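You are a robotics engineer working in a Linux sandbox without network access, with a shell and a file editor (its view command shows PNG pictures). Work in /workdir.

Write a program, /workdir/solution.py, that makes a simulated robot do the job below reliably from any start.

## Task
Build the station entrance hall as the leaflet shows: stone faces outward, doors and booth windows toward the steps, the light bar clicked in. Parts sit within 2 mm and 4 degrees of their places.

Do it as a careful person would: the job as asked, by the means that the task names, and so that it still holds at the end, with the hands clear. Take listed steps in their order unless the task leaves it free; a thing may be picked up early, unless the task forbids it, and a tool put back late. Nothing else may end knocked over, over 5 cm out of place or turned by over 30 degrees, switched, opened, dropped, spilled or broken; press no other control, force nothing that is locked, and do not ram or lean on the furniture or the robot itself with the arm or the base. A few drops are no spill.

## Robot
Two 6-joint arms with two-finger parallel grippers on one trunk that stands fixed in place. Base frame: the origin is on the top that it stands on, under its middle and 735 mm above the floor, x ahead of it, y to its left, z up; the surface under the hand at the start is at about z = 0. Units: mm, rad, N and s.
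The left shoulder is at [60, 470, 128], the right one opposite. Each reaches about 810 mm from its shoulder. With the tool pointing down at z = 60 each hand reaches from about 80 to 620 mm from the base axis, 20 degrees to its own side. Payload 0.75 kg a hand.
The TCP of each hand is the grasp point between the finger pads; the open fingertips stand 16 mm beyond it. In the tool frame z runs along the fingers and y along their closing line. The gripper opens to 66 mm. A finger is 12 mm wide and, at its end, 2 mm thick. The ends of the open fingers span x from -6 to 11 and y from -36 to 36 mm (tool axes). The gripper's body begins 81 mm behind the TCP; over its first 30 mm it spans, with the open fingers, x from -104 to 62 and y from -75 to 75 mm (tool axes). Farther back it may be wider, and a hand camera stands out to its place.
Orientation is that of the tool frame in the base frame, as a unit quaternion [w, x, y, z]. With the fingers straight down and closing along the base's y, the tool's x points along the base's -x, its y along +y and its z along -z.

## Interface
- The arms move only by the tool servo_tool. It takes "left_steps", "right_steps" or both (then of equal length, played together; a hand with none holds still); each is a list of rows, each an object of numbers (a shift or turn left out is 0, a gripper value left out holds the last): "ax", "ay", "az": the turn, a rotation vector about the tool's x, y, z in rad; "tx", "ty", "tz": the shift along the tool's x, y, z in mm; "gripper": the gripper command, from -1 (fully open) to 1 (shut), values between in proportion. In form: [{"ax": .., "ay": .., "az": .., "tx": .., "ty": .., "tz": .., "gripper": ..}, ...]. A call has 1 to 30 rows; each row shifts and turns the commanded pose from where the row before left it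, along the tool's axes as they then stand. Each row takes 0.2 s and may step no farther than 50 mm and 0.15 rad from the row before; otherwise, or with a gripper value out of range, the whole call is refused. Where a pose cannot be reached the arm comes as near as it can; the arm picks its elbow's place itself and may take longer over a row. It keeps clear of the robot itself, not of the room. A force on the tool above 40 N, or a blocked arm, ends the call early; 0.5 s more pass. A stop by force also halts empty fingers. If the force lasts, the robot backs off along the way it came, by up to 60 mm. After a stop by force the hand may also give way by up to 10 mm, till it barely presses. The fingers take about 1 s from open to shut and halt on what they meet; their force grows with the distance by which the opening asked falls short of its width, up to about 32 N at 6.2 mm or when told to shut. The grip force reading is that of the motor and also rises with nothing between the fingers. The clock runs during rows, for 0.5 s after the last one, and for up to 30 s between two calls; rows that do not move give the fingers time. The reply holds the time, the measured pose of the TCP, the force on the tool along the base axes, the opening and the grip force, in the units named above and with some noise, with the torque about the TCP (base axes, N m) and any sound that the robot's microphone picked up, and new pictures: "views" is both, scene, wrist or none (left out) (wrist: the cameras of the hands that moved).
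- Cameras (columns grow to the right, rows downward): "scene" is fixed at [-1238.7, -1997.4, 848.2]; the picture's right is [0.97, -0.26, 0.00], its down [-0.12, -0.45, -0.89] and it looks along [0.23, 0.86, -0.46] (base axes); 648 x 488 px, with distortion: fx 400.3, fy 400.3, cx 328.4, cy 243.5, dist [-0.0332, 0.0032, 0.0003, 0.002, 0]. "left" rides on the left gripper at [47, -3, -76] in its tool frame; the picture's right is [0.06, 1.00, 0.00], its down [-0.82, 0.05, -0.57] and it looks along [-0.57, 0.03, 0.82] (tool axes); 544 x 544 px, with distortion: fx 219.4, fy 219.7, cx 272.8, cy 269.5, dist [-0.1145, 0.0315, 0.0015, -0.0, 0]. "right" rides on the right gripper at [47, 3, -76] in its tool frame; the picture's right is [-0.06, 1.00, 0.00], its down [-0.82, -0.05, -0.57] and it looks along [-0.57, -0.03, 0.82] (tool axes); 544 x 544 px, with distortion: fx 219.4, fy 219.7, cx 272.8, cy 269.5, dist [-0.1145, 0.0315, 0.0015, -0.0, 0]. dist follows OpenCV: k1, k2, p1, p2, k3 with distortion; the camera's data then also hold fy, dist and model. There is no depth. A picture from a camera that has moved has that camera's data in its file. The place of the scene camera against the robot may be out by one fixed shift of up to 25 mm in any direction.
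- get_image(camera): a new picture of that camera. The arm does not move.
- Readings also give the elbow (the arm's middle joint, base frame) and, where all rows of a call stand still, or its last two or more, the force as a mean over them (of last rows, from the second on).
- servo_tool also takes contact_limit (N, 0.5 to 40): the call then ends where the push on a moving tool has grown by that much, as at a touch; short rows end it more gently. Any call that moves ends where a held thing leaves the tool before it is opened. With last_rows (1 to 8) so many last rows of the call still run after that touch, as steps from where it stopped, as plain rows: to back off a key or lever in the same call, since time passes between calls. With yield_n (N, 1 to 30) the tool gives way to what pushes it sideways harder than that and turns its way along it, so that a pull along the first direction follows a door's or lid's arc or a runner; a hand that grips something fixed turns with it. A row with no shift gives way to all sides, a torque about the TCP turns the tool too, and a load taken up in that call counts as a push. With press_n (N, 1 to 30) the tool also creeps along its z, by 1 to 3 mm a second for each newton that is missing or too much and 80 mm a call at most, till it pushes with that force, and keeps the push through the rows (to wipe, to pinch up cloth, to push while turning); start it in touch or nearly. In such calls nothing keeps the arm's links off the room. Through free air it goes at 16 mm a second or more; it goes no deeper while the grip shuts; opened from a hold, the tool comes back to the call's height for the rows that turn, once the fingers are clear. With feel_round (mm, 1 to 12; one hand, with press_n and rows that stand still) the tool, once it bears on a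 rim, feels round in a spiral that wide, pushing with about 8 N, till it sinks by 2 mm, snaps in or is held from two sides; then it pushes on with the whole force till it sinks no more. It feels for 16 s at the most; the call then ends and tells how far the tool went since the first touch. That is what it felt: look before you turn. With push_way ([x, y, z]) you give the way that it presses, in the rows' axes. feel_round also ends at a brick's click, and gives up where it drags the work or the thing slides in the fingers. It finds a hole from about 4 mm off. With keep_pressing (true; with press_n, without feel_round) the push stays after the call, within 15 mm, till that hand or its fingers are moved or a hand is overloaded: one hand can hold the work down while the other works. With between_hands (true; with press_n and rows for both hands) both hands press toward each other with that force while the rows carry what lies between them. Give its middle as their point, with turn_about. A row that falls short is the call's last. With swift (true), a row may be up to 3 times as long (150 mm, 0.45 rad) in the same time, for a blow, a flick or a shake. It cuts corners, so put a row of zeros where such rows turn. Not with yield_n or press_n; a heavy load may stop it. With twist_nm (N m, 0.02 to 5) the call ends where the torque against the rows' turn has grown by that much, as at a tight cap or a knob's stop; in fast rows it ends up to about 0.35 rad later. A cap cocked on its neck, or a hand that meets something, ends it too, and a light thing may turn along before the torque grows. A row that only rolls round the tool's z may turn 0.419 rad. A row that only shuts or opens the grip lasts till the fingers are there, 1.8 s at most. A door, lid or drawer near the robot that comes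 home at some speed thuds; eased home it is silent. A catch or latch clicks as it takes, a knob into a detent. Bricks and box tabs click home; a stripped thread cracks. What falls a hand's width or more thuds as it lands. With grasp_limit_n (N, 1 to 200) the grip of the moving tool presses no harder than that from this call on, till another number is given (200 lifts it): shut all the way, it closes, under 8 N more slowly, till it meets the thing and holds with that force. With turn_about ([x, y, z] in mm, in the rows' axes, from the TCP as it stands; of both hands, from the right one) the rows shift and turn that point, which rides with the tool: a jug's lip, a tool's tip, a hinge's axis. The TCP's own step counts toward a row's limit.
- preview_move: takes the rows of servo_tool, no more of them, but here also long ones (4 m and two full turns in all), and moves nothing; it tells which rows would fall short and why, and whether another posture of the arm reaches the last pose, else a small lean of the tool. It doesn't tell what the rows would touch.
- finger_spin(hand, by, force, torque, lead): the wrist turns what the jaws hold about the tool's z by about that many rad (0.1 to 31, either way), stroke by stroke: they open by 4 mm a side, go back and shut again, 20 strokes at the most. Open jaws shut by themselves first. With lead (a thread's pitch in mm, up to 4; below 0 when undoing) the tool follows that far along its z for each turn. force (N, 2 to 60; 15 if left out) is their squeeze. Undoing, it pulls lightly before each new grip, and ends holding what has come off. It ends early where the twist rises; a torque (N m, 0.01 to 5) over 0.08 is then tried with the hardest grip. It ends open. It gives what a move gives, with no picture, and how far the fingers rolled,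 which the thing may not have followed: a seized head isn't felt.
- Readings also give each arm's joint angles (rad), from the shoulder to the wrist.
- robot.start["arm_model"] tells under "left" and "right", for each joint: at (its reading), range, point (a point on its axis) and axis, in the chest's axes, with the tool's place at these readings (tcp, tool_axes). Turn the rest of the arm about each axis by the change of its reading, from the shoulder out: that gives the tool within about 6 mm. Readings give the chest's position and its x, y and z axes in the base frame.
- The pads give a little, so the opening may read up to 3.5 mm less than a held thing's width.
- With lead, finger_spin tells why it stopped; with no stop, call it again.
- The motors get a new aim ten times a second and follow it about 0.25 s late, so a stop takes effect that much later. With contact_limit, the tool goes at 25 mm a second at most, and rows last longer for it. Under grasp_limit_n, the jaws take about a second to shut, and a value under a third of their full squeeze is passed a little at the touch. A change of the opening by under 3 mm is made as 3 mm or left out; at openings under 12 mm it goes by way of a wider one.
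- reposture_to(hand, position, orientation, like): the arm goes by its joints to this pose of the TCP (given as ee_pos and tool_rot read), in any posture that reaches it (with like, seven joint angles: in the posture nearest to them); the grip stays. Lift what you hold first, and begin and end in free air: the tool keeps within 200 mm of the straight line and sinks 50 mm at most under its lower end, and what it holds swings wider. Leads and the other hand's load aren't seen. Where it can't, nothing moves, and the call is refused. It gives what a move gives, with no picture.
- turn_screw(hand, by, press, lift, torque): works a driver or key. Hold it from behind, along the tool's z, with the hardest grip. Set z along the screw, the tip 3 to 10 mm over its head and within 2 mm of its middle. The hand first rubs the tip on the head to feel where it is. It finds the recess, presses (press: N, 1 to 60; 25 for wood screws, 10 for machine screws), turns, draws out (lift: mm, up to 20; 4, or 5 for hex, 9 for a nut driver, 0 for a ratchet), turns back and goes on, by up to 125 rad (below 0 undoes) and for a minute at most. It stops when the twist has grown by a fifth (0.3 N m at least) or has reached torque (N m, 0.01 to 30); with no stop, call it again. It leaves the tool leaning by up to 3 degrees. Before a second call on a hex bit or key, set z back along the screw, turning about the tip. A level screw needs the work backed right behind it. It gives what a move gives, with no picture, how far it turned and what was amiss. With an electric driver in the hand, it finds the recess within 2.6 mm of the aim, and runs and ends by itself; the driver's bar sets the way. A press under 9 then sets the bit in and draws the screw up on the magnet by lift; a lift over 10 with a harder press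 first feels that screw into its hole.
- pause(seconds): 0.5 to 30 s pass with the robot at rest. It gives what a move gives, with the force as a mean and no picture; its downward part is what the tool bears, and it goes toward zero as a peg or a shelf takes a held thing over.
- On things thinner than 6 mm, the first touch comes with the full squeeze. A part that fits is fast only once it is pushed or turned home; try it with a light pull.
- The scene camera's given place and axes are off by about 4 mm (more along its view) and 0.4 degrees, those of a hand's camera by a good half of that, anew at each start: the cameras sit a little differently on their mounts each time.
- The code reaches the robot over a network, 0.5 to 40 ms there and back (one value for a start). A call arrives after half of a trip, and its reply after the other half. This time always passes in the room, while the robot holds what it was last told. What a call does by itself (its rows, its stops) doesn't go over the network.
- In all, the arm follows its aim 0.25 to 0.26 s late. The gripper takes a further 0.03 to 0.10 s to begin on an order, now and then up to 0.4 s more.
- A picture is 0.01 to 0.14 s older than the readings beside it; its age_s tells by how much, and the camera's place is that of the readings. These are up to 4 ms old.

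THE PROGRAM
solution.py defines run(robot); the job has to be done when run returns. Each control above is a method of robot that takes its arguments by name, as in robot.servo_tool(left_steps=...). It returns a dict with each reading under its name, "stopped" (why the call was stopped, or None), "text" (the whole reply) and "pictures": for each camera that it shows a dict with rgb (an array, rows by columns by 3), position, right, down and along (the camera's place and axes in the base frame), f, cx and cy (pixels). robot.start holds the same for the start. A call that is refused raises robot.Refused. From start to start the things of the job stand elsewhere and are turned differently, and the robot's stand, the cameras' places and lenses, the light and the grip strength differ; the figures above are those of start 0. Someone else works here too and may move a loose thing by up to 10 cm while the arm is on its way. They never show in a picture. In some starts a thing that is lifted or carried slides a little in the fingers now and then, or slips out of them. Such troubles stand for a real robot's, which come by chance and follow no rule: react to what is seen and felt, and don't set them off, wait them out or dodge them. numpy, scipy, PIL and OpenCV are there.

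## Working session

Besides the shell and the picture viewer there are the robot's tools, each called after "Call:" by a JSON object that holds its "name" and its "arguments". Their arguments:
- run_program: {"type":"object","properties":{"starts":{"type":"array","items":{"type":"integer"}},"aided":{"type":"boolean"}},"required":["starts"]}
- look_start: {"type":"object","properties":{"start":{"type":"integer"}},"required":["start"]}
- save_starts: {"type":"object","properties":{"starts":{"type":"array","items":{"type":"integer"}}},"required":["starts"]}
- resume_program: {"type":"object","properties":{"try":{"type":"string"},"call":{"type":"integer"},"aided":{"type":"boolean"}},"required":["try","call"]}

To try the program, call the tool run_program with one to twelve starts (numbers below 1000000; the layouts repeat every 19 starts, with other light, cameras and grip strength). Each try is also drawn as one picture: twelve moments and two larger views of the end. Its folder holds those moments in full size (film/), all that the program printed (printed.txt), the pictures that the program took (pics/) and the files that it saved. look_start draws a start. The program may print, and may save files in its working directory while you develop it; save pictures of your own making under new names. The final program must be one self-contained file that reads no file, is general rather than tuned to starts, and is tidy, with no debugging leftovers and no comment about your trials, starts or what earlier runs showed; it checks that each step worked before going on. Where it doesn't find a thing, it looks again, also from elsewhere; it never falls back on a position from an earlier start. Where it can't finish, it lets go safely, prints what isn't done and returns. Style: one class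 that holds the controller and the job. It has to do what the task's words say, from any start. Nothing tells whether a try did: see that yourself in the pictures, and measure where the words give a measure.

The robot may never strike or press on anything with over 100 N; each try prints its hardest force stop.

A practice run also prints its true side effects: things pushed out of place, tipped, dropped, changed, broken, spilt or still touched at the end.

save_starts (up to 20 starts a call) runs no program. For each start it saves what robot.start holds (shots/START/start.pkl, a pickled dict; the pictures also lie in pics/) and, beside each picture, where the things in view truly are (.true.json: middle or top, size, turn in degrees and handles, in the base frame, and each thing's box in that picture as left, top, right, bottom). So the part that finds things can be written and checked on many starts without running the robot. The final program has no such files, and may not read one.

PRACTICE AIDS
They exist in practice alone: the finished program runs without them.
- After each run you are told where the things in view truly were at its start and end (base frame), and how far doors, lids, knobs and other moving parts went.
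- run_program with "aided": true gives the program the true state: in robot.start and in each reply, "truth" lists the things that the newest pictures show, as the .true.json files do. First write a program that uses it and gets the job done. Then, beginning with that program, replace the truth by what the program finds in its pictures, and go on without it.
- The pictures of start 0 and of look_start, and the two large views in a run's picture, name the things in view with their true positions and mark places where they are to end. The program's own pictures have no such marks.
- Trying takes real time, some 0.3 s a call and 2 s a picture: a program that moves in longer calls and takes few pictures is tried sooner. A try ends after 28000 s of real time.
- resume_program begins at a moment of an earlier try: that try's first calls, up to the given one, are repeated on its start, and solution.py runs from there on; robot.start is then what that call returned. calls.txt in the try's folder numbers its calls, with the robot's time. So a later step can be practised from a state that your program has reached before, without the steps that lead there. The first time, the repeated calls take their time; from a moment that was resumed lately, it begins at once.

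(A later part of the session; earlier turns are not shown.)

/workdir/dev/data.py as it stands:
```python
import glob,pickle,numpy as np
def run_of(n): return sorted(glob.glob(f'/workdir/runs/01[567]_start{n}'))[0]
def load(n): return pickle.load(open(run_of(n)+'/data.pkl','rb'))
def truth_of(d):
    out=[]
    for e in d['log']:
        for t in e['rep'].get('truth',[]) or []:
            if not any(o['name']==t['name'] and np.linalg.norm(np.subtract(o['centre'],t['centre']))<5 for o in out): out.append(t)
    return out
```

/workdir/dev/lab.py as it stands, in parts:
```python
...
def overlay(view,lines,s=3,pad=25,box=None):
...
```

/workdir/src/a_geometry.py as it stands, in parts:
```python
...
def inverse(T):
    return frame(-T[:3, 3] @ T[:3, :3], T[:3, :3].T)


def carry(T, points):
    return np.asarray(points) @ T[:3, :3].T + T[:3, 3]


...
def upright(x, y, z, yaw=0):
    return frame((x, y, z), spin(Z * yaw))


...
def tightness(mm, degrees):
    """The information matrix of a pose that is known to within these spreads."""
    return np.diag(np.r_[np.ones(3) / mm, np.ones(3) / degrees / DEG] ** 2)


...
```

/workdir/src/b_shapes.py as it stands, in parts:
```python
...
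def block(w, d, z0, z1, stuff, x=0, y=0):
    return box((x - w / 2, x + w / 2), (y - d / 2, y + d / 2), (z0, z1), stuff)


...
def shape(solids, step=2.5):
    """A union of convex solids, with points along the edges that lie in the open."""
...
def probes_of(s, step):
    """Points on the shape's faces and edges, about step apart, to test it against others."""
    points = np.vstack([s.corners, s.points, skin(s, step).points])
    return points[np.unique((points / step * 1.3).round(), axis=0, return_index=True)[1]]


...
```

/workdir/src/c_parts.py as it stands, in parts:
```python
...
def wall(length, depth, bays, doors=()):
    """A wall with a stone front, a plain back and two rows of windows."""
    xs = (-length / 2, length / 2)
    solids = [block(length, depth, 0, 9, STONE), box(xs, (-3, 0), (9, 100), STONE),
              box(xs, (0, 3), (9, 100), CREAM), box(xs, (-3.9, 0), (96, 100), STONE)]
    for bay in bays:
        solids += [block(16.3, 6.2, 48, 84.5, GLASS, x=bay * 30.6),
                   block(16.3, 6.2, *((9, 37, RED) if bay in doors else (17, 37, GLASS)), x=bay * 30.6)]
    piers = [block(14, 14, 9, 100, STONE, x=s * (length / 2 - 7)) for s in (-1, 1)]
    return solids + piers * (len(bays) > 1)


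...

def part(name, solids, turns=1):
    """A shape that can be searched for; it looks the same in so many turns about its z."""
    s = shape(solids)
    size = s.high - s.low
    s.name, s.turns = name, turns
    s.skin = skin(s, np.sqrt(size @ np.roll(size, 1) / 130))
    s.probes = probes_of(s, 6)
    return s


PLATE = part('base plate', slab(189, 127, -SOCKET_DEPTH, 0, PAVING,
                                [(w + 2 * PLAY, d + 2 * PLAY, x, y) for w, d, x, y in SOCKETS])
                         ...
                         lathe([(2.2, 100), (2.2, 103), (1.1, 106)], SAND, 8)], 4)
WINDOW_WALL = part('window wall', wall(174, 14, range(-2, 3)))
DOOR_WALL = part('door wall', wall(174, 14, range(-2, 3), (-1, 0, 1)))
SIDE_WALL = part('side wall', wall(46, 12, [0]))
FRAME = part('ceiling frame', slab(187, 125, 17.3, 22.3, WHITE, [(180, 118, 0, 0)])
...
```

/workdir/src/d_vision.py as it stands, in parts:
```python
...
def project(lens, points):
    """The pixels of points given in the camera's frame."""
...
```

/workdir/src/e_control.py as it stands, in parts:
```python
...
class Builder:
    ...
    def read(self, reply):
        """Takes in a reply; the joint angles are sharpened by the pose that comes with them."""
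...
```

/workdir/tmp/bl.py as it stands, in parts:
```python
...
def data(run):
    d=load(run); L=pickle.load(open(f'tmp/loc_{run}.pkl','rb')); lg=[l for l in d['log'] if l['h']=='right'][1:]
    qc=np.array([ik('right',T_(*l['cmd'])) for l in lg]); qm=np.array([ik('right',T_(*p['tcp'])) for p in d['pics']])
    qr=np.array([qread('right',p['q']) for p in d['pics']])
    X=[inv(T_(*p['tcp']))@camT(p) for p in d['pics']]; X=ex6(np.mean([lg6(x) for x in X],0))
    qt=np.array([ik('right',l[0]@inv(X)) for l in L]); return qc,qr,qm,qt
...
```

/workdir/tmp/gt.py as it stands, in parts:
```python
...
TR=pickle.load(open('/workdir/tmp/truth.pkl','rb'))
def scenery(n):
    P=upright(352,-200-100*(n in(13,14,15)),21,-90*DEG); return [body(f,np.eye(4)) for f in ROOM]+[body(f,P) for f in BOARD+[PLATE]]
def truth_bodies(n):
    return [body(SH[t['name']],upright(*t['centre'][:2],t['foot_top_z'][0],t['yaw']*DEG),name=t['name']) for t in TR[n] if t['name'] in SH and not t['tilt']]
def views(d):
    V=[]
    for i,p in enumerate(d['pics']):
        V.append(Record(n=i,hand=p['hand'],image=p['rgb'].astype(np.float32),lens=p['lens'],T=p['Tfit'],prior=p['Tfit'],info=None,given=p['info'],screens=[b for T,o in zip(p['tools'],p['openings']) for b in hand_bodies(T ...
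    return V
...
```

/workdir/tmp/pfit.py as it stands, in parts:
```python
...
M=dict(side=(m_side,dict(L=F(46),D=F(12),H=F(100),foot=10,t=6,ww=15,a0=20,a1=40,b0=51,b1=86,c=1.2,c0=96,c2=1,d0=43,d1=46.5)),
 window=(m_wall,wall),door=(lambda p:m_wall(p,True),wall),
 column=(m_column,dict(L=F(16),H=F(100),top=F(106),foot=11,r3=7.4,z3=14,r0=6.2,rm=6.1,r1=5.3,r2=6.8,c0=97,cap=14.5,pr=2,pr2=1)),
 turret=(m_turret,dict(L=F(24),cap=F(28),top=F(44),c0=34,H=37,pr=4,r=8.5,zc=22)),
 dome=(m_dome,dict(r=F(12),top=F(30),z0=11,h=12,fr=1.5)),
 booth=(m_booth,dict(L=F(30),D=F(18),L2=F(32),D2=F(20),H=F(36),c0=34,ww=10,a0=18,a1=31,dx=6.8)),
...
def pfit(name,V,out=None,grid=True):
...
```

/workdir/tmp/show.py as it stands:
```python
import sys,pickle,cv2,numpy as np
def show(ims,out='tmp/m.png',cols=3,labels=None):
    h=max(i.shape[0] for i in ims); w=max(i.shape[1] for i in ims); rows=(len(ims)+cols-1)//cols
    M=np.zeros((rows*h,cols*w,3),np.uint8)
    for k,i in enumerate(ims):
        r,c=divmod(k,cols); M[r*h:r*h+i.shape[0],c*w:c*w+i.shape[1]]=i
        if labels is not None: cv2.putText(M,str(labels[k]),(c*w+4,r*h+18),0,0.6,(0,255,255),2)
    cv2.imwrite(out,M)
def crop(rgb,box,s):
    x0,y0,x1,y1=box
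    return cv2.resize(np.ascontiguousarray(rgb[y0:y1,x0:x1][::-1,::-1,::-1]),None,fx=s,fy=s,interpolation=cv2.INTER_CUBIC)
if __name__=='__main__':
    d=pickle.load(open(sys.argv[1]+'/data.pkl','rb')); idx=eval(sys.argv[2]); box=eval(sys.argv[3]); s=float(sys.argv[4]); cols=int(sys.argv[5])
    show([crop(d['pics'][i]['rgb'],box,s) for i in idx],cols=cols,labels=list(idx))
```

```bash
cd /workdir; cat > tmp/ovl.py <<'E'
import sys; sys.path[:0]=['dev','tmp']
from gt import *
from show import show
n=int(sys.argv[1]); V=views(load(n)); B=truth_bodies(n); ims=[]
for name,i,s in eval(sys.argv[2]):
    v=V[i]; th=[b for b in B if b.name in name]
    for b in th: b.info=tightness(2,1)
    L=fit([v],th,scenery(n)+B,NEAR); print(name,i,[round(b.share,2) for b in th])
    v.image=255*(v.image/255)**.7; ims.append(overlay(v,L,s,10)[:620,:800])
show(ims,cols=2)
E
python3 tmp/ovl.py 0 "[(('door wall','window wall','short side wall'),12,3),(('door wall','window wall','short side wall'),14,3),(('door wall','window wall','short side wall'),20,3),(('column',),14,3)]"
```

```text
('door wall', 'window wall', 'short side wall') 12 [np.float64(0.67), np.float64(0.5), np.float64(0.44), np.float64(0.58)]
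('door wall', 'window wall', 'short side wall') 14 [np.float64(0.65), np.float64(0.58), np.float64(0.0), np.float64(0.59)]
('door wall', 'window wall', 'short side wall') 20 [np.float64(0.55), np.float64(0.36), np.float64(0.61), np.float64(0.41)]
('column',) 14 [np.float64(0.0), np.float64(0.0), np.float64(0.0), np.float64(0.0), np.float64(0.83), np.float64(0.77)]
```

View /workdir/tmp/m.png

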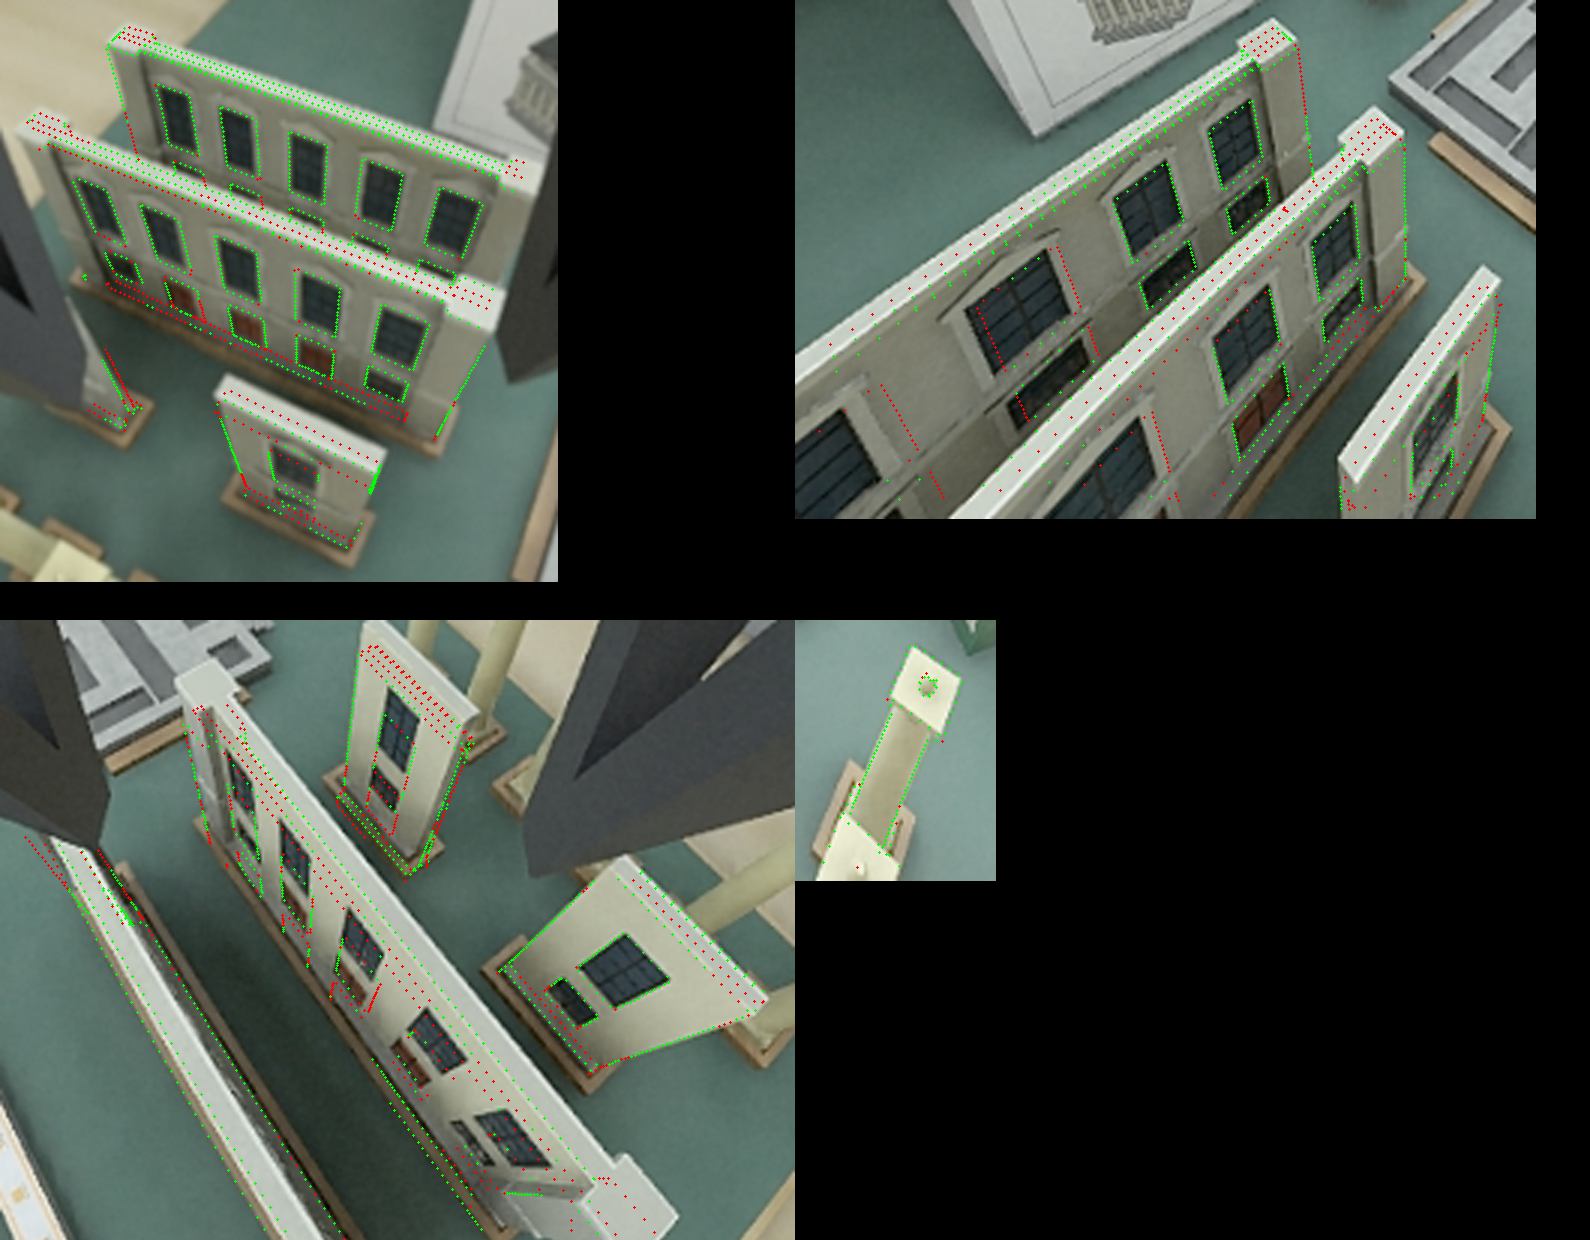

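```bash
cd /workdir; cat tmp/pfit.py | head -80; python3 - <<'E'
import pickle
d=pickle.load(open('runs/013_start10/data.pkl','rb'))
print([(i,p['tag'],p['hand'][0]) for i,p in enumerate(d['pics']) if p['tag'] not in('cal',)])
E
```

```text
import sys,pickle; sys.path[:0]=['dev','tmp']
from lab import *
from show import show
def lathe16(r,m,n=16): return lathe(r,m,n)
def m_side(p): return [block(p.L,p.D,.5,p.foot,STONE),block(p.L,p.t,p.foot,p.H,CREAM),block(p.ww,p.t+.1,p.a0,p.a1,GLASS),block(p.ww,p.t+.1,p.b0,p.b1,GLASS),
   box((-p.L/2,p.L/2),(-p.t/2-p.c,0),(p.c0,p.H),STONE),box((-p.L/2,p.L/2),(-p.t/2-p.c2,0),(p.d0,p.d1),STONE)]
def m_wall(p,door=False):
    S=[block(p.L,p.D,.5,p.foot,STONE),block(p.L-20,p.t,p.foot,p.H,CREAM)]+[block(p.pier,p.D,p.foot,p.H,STONE,x=s*(p.L-p.pier)/2) for s in(-1,1)]
    for k in range(-2,3):
        S+=[block(p.ww,p.t+.1,p.b0,p.b1,GLASS,x=k*p.dx),block(p.ww,p.t+.1,p.foot,p.a1,RED,x=k*p.dx) if door and abs(k)<2 else block(p.ww,p.t+.1,p.a0,p.a1,GLASS,x=k*p.dx)]
    return S+[box((-p.L/2+5,p.L/2-5),(-p.t/2-p.c,0),(p.c0,p.H),STONE)]
def m_column(p): return [block(p.L,p.L,.5,p.foot,SAND),lathe([(p.r3,p.foot),(p.r3,p.z3)],SAND),lathe([(p.r0,p.z3),(p.rm,42),(p.r1,93)],SAND),lathe([(p.r1,93),(p.r2,p.c0)],SAND),block(p.cap,p.cap,p.c0,p.H,SAND),lathe([(p.pr,p.H),(p.pr,103),(p.pr2,p.top)],BROWN,8)]
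def m_turret(p): return [block(p.L,p.L,.5,p.c0,STONE),block(p.cap,p.cap,p.c0,p.H,WHITE),lathe([(p.pr,p.H),(p.pr,p.top-1.5),(p.pr-1.5,p.top)],STONE,12)]+[(np.array([((p.r*np.cos(a),s*(p.L/2+.3),p.zc+p.r*np.sin(a)))[::1] for a in np.arange(16)*np.pi/8 for s in(-1,1)])[:,o],DARK) for o in([0,1,2],[1,0,2])]
def m_dome(p): return [lathe([(p.r,0),(p.r,p.z0)]+[(p.r*np.cos(a),p.z0+p.h*np.sin(a)) for a in(.35,.7,1.05,1.4)],TEAL,24),lathe([(p.fr,p.z0+p.h),(.3,p.top)],TEAL,6)]
def m_booth(p): return [block(p.L,p.D,.5,p.c0,GREEN),block(p.L2,p.D2,p.c0,p.H,WHITE)]+[block(p.ww,1,p.a0,p.a1,SAND,x=s*p.dx,y=-p.D/2+.3) for s in(-1,1)]
def m_bar(p): return [block(p.L,p.D,.3,p.H,WHITE)]
def m_frame(p): 
    R=lambda w,d,z0,z1,m,x0,ys:[box((-w/2,-x0),(-d/2,d/2),(z0,z1),m),box((x0,w/2),(-d/2,d/2),(z0,z1),m)]+[box((-x0,x0),y,(z0,z1),m) for y in zip([-d/2]+ys[1::2],ys[::2]+[d/2])]
    return R(p.L2,p.D2,p.c0,p.H,WHITE,p.Li/2,[-p.Di/2,p.Di/2])+R(p.L,p.D,0,p.deck,STONE,p.xo,[p.y0,p.y1,p.y2,p.y3])+[block(p.hole,p.hole,-.05,2,DARK,x=(k-2.5)*p.dx,y=p.hy) for k in range(6)]
def m_roof(p): return [gable(p.L,p.D,0,p.eave,p.ridge,SLATE),block(p.S,p.S,20,p.floor,STONE)]+[box(x,y,(p.floor,p.H),STONE) for a,b in[(p.S/2,p.Si/2)] for x,y in(((-a,-b),(-a,a)),((b,a),(-a,a)),((-b,b),(-a,-b)),((-b,b),(b,a)))]
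F=lambda v:(v,.15)
wall=dict(L=F(174),D=F(14),H=F(100),foot=10,t=6,ww=15,a0=20,a1=40,b0=51,b1=86,c=1.2,c0=96,pier=14,dx=29.2)
M=dict(side=(m_side,dict(L=F(46),D=F(12),H=F(100),foot=10,t=6,ww=15,a0=20,a1=40,b0=51,b1=86,c=1.2,c0=96,c2=1,d0=43,d1=46.5)),
 window=(m_wall,wall),door=(lambda p:m_wall(p,True),wall),
 column=(m_column,dict(L=F(16),H=F(100),top=F(106),foot=11,r3=7.4,z3=14,r0=6.2,rm=6.1,r1=5.3,r2=6.8,c0=97,cap=14.5,pr=2,pr2=1)),
 turret=(m_turret,dict(L=F(24),cap=F(28),top=F(44),c0=34,H=37,pr=4,r=8.5,zc=22)),
 dome=(m_dome,dict(r=F(12),top=F(30),z0=11,h=12,fr=1.5)),
 booth=(m_booth,dict(L=F(30),D=F(18),L2=F(32),D2=F(20),H=F(36),c0=34,ww=10,a0=18,a1=31,dx=6.8)),
 bar=(m_bar,dict(L=F(140),D=12,H=8)),
 frame=(m_frame,dict(L2=F(187),D2=F(125),H=F(22),c0=16,Li=180,Di=118,L=178,D=115,deck=17.7,xo=73.3,y0=-37.7,y1=-22.4,y2=-6,y3=43,hole=5,dx=F(32.12),hy=-48.3)),
 roof=(m_roof,dict(L=F(179),D=F(117),H=F(44),eave=6,ridge=31,S=32,Si=25,floor=39)))
def build(fn,names,x):
    S=fn(Record(**dict(zip(names,x)))); return S,np.vstack([c for c,_ in S])
def bary(S,s):
    o=0;E=[]
    for c,_ in S:
        h=ConvexHull(c); E+=[(o+t[i],o+t[(i+1)%3]) for t in h.simplices for i in range(3)]; o+=len(c)
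    E=np.unique(np.sort(E,1),axis=0); A,B=s.corners[E[:,0]],s.corners[E[:,1]]; D=B-A
    t=np.clip(((s.points[:,None]-A)*D).sum(2)/(D*D).sum(1),0,1); d=np.linalg.norm(A+t[...,None]*D-s.points[:,None],axis=2)+1-np.abs(s.along@D.T)/np.linalg.norm(D,axis=1); k=d.argmin(1)
    return E[k],t[np.arange(len(k)),k]
def views_of(name,run='013_start10'):
    d=pickle.load(open(f'runs/{run}/data.pkl','rb')); out=[]
    for i,p in enumerate(d['pics']):
        if p['tag']==name:
            v=Record(n=i,image=p['rgb'].astype(np.float32),lens=p['lens'],T=p['T'],info=None,screens=[b for T,o in zip(p['tools'],p['openings']) for b in hand_bodies(T,o)])
            out.append((v,p['tools'][0]@p['inhand']))
    return out
def pfit(name,V,out=None,grid=True):
    fn,P=M[name]; names=list(P); x0=np.array([v[0] if isinstance(v,tuple) else v for v in P.values()],float); sd=np.array([v[1] if isinstance(v,tuple) else 1.5 for v in P.values()]); x=x0.copy()
    S,_=build(fn,names,x); s=shape(S,1.5); B=[body(s,T,tightness(5,4)) for v,T in V]
    def lines(reach):
        L=[]
        for (v,_),b in zip(V,B):
            l=outline(v,b,[]); l.contrast*=0; L.append(find_edges(l,reach,6 if reach>8 else 3))
        return L
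    if grid:
      for l in lines(16):
        Mx=inverse(l.view.T)@l.thing.T; best=max((agreement(l,shifted(Mx,(a,c,0)),1.5)[1].sum(),a,c) for a in np.arange(-8,8.1,1) for c in np.arange(-8,8.1,1))
        l.thing.T=l.view.T@shifted(Mx,(*best[1:],0))
    for it,(reach,sg) in enumerate([(6,3),(6,2.5),(5,2),(4,1.5),(4,1.2),(3,1),(3,.8),(3,.7),(3,.6),(3,.6)]):
        S,C=build(fn,names,x); s=shape(S,1.5); E,t=bary(S,s); dC=np.array([(build(fn,names,x+e*.01)[1]-C)/.01 for e in np.eye(len(x))]); dP=dC[:,E[:,0]]*(1-t)[:,None]+dC[:,E[:,1]]*t[:,None]
        for b in B: b.shape=s
        n=len(x); N=n+6*len(B); H=np.zeros((N,N)); g=np.zeros(N); w0=1/sd**2*(1e4 if it<2 else 1); H[:n,:n]=np.diag(w0); g[:n]=(x0-x)*w0; L=lines(reach)
        for i,l in enumerate(L):
            b=l.thing; sl=slice(n+6*i,n+6*i+6); H[sl,sl]+=b.info; g[sl]+=b.info@offset(b.prior,b.T)
            l.miss,l.weight=agreement(l,inverse(l.view.T)@b.T,sg); G=l.gain@l.view.T[:3,:3].T; J=np.zeros((len(G),N))
            J[:,sl]=np.c_[G,np.cross(carry(b.T,l.points)-b.T[:3,3],G)]; J[:,:n]=np.einsum('pnk,nk->np',dP[:,l.index],G@b.T[:3,:3]); W=J.T*l.weight/.5; H+=W@J; g+=W@l.miss
        st=np.linalg.solve(H,g); x+=st[:n]
        for i,b in enumerate(B): b.T=nudge(b.T,st[n+6*i:n+6*i+6])
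    e=np.sqrt(np.diag(np.linalg.inv(H)))[:n]
    print(name,' '.join('%s=%.1f%s'%(k,v,'?' if q>.4 else '') for k,v,q in zip(names,x,e)),'| shares',np.round([l.weight.mean() for l in L],2))
    return [(l.view,l.thing.T) for l in L],[overlay(l.view,[l],2,10) for l in L]
if __name__=='__main__':
    for name in sys.argv[1:] or M:
        V,ims=pfit(name,views_of(name)); show(ims,'tmp/p_%s.png'%name,cols=4); pickle.dump([(v.n,T) for v,T in V],open(f'tmp/p_{name}.pkl','wb'))
[(14, 'look', 'r'), (15, 'column', 'r'), (16, 'column', 'l'), (17, 'column', 'l'), (18, 'column', 'l'), (19, 'column', 'l'), (20, 'column', 'l'), (21, 'look', 'r'), (22, 'side', 'r'), (23, 'side', 'l'), (24, 'side', 'l'), (25, 'side', 'l'), (26, 'side', 'l'), (27, 'side', 'l'), (28, 'side', 'l'), (29, 'look', 'r'), (30, 'turret', 'r'), (31, 'turret', 'l'), (32, 'turret', 'l'), (33, 'turret', 'l'), (34, 'turret', 'l'), (35, 'turret', 'l'), (36, 'look', 'r'), (37, 'dome', 'r'), (38, 'dome', 'l'), (39, 'dome', 'l'), (40, 'dome', 'l'), (41, 'dome', 'l'), (42, 'look', 'r'), (43, 'bench', 'r'), (44, 'bench', 'l'), (45, 'bench', 'l'), (46, 'bench', 'l'), (47, 'bench', 'l'), (48, 'bench', 'l'), (49, 'look', 'r'), (50, 'booth', 'r'), (51, 'booth', 'l'), (52, 'booth', 'l'), (53, 'booth', 'l'), (54, 'booth', 'l'), (55, 'booth', 'l'), (56, 'booth', 'l'), (57, 'look', 'r'), (58, 'bar', 'r'), (59, 'bar', 'l'), (60, 'bar', 'l'), (61, 'bar', 'l'), (62, 'bar', 'l'), (63, 'bar', 'l'), (64, 'look', 'r'), (65, 'frame', 'r'), (66, 'frame', 'l'), (67, 'frame', 'l'), (68, 'frame', 'l'), (69, 'frame', 'l'), (70, 'frame', 'l'), (71, 'frame', 'l'), (72, 'look', 'r'), (73, 'roof', 'r'), (74, 'roof', 'l'), (75, 'roof', 'l'), (76, 'roof', 'l'), (77, 'roof', 'l'), (78, 'roof', 'l'), (79, 'look', 'r'), (80, 'door', 'r'), (81, 'door',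 'l'), (82, 'door', 'l'), (83, 'door', 'l'), (84, 'door', 'l'), (85, 'door', 'l'), (86, 'door', 'l'), (87, 'look', 'r'), (88, 'window', 'r'), (89, 'window', 'l'), (90, 'window', 'l'), (91, 'window', 'l'), (92, 'window', 'l'), (93, 'window', 'l'), (94, 'window', 'l')]
```

```bash
cd /workdir; python3 - <<'E'
import sys,pickle; sys.path[:0]=['dev','tmp']
from lab import *
from show import show
d=pickle.load(open('runs/013_start10/data.pkl','rb')); ims=[]
for name,form in(('side',SIDE_WALL),('door',DOOR_WALL)):
    for i,T in pickle.load(open(f'tmp/p_{name}.pkl','rb'))[1:5 if name=='side' else 3]:
        p=d['pics'][i]; u=project(p['lens'],carry(inverse(p['T'])@T,form.corners)); x0,y0,x1,y1=np.clip(np.r_[u.min(0)-10,u.max(0)+10],0,544).astype(int)
        im=(255*(p['rgb'][y0:y1,x0:x1,::-1]/255)**.7).astype(np.uint8); s=min(520/im.shape[1],520/im.shape[0]); ims.append(cv2.resize(np.ascontiguousarray(im[::-1,::-1]),None,fx=s,fy=s,interpolation=cv2.INTER_CUBIC))
show(ims,cols=3)
E
```

```text
(no output)
```

View /workdir/tmp/m.png

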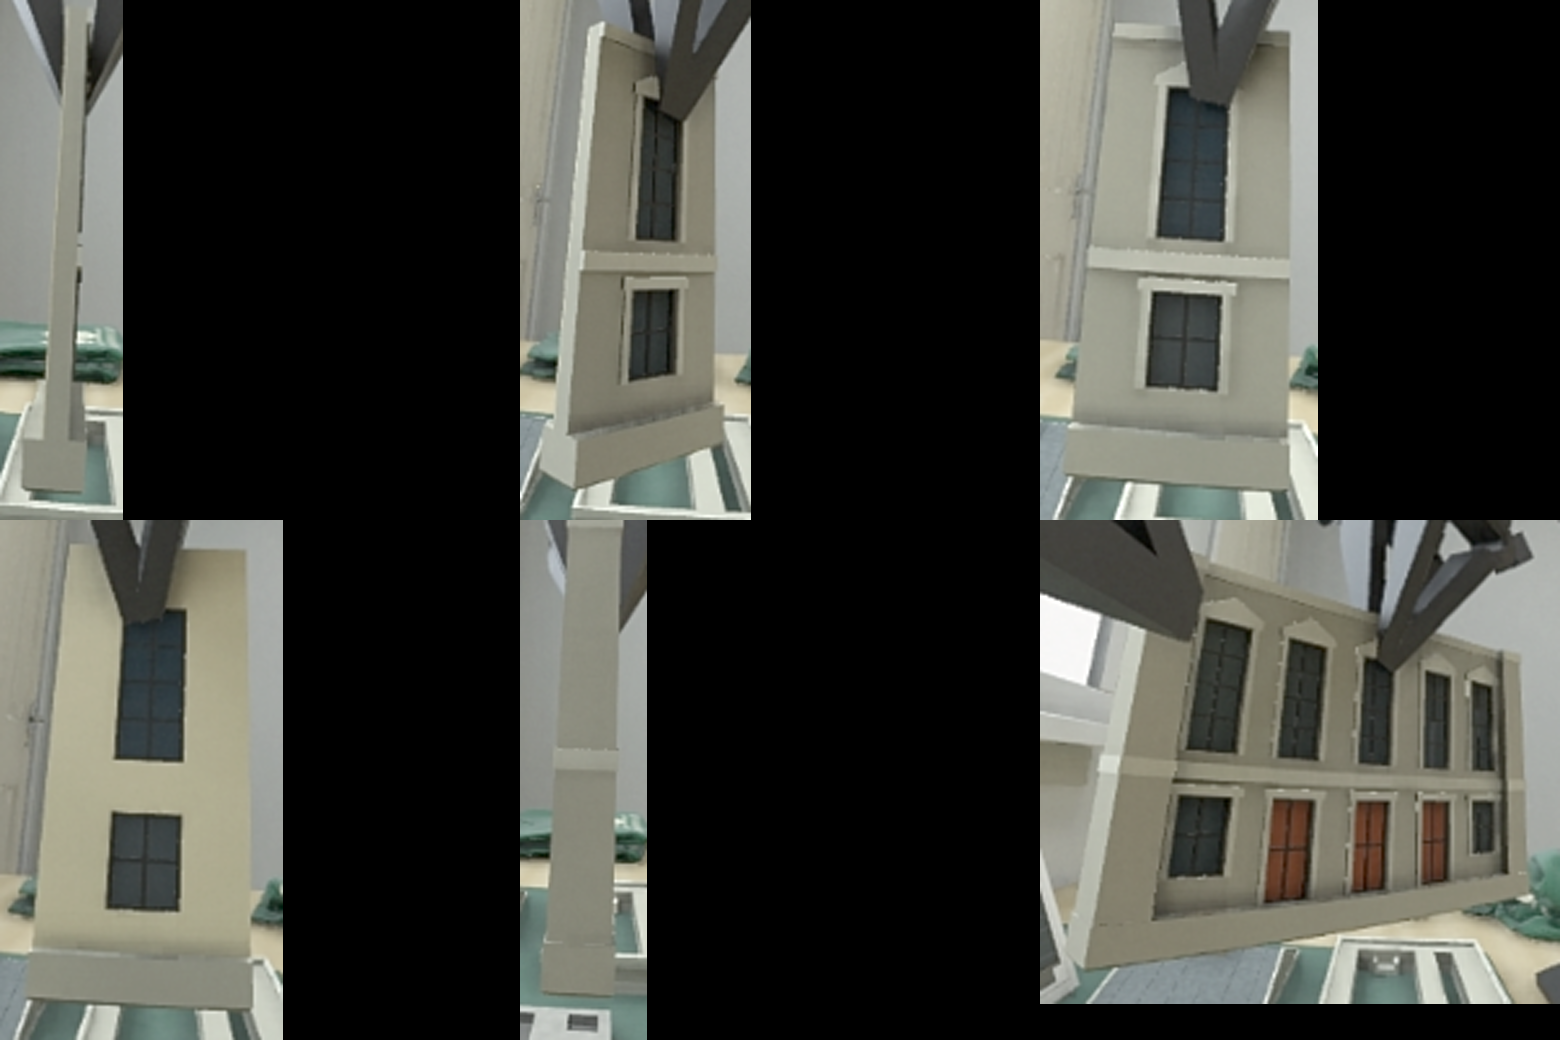

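```bash
cd /workdir; python3 - <<'E'
p='src/c_parts.py'; s=open(p).read()
s=s.replace('''    """A wall with a stone front, a plain back and two rows of windows."""
    xs = (-length / 2, length / 2)
    solids = [block(length, depth, 0, 9, STONE), box(xs, (-3, 0), (9, 100), STONE),
              box(xs, (0, 3), (9, 100), CREAM), box(xs, (-3.9, 0), (96, 100), STONE)]
''','''    """A wall on a plinth, with two rows of windows and a cornice in front."""
    solids = [block(length, depth, 0, 9, STONE), block(length, 6, 9, 100, STONE),
              block(length, 1, 96, 100, STONE, y=-3.4)]
''')
s=s.replace('''def part(name, solids, turns=1):
    """A shape that can be searched for; it looks the same in so many turns about its z."""
    s = shape(solids)
''','''def part(name, solids, turns=1, shaded=None):
    """A shape that can be searched for. It looks the same in so many turns about its z.

    Its edges at the height shaded lie in its own shadow and don't show.
    """
    s = shape(solids)
''')
s=s.replace('''    s.probes = probes_of(s, 6)
    return s
''','''    s.probes = probes_of(s, 6)
    shown = s.points[:, 2] != shaded
    s.points, s.along, s.n1, s.n2 = s.points[shown], s.along[shown], s.n1[shown], s.n2[shown]
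    return s
''')
s=s.replace("wall(174, 14, range(-2, 3)))","wall(174, 14, range(-2, 3)), shaded=9)").replace("(-1, 0, 1)))","(-1, 0, 1)), shaded=9)").replace("wall(46, 12, [0]))","wall(46, 12, [0]), shaded=9)")
open(p,'w').write(s)
E
python3 - <<'E'
import sys,pickle; sys.path[:0]=['dev','tmp']
from gt import *
from show import show
C=[]
for n in range(19):
    d=load(n)
    for t in TR[n]:
        if 'bench' in t['name']:
            for i,p in enumerate(d['pics'][1:14]):
                P=carry(inverse(p['Tfit']),t['centre']); u=project(p['lens'],P)
                if P[2]>0 and 30<u[0]<514 and 30<u[1]<200: C.append((P[2],n,i+1,u,t))
C.sort(key=lambda c:c[0]); ims=[];lab=[]
for z,n,i,u,t in C[:14]:
    p=load(n)['pics'][i]; h=int(26*219/z)+3; x0,y0=max(0,int(u[0])-h),max(0,int(u[1])-h); im=(255*(p['rgb'][y0:y0+2*h,x0:x0+2*h,::-1]/255)**.6).astype(np.uint8); ims.append(cv2.resize(np.ascontiguousarray(im[::-1,::-1]),(300,300),interpolation=cv2.INTER_CUBIC)); lab.append('%d/%d z%d t%d'%(n,i,z,t['tilt']))
d=pickle.load(open('runs/013_start10/data.pkl','rb'))
ims.append(cv2.resize(np.ascontiguousarray((255*(d['pics'][42]['rgb'][120:280,190:350,::-1]/255)**.6).astype(np.uint8)[::-1,::-1]),(300,300),interpolation=cv2.INTER_CUBIC)); lab.append('look')
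show(ims,cols=5,labels=lab)
E
```

```text
(no output)
```

View /workdir/tmp/m.png

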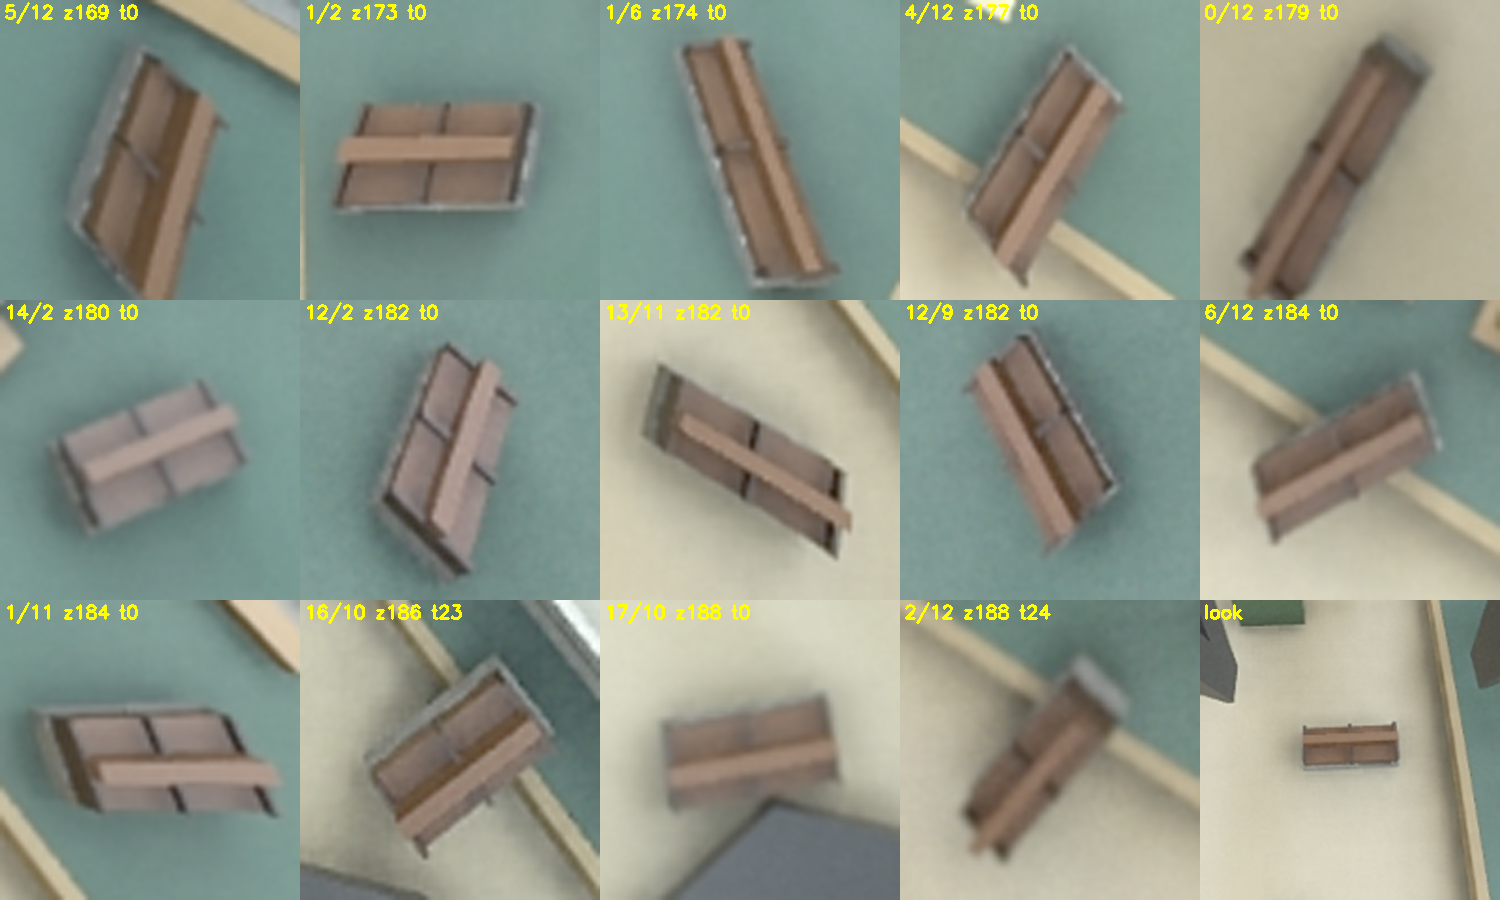

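```bash
cd /workdir; cat > tmp/bfit.py <<'E'
import sys,pickle; sys.path[:0]=['dev','tmp']
from gt import *
import pfit as pf
from show import show
def m_bench(p): return [block(p.L,p.D,.3,p.z0,PAVING),block(p.L2,p.D2,p.z0,p.z1,BROWN),block(p.L3,p.t,p.z1,p.H,BROWN)]+[block(p.w,p.D3,p.z0,p.z2,DARK,x=k*p.dx) for k in(-1,0,1)]
F=pf.F; pf.M['bench']=(m_bench,dict(L=F(36),D=F(14),H=F(17),z0=5.5,z1=9.5,L2=34,D2=12.5,L3=35,t=3,w=1.5,D3=13,z2=11,dx=17))
C=[]
for n in range(19):
    d=load(n); V=views(d)
    for t in TR[n]:
        if 'bench' in t['name'] and not t['tilt']:
            for i,p in enumerate(d['pics'][1:14]):
                P=carry(inverse(p['Tfit']),t['centre']); u=project(p['lens'],P)
                if 0<P[2]<240 and 30<u[0]<514 and 30<u[1]<200: C.append((P[2],V[i+1],upright(*t['centre'][:2],t['foot_top_z'][0],t['yaw']*DEG)))
C.sort(key=lambda c:c[0]); print(len(C))
V,ims=pf.pfit('bench',[(v,T) for _,v,T in C[:60]],grid=False)
show([cv2.resize(i,None,fx=2,fy=2,interpolation=cv2.INTER_NEAREST) for i in ims[:12]],cols=6)
E
sed -i 's/B=\[body(s,T,tightness(5,4)) for v,T in V\]/B=[body(s,T,tightness(5,4) if grid else tightness((2,2,1),(.3,.3,1))) for v,T in V]/' tmp/pfit.py; python3 tmp/bfit.py | cut -c1-400
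```

```text
50
bench L=36.1 D=13.7 H=15.3 z0=6.6 z1=6.9 L2=36.3 D2=14.4 L3=35.9 t=1.2 w=0.0 D3=14.2 z2=7.5 dx=18.3 | shares [0.62 0.68 0.7  0.71 0.57 0.56 0.67 0.76 0.63 0.65 0.61 0.6  0.59 0.44 0.7  0.89 0.86 0.65 0.7  0.59 0.54 0.68 0.51 0.67 0.72 0.78 0.55 0.7  0.64 0.87 0.66 0.69 0.86
 0.77 0.57 0.72 0.62 0.87 0.83 0.58 0.6  0.73 0.75 0.51 0.4  0.62 0.81 0.57 0.84 0.81]
```

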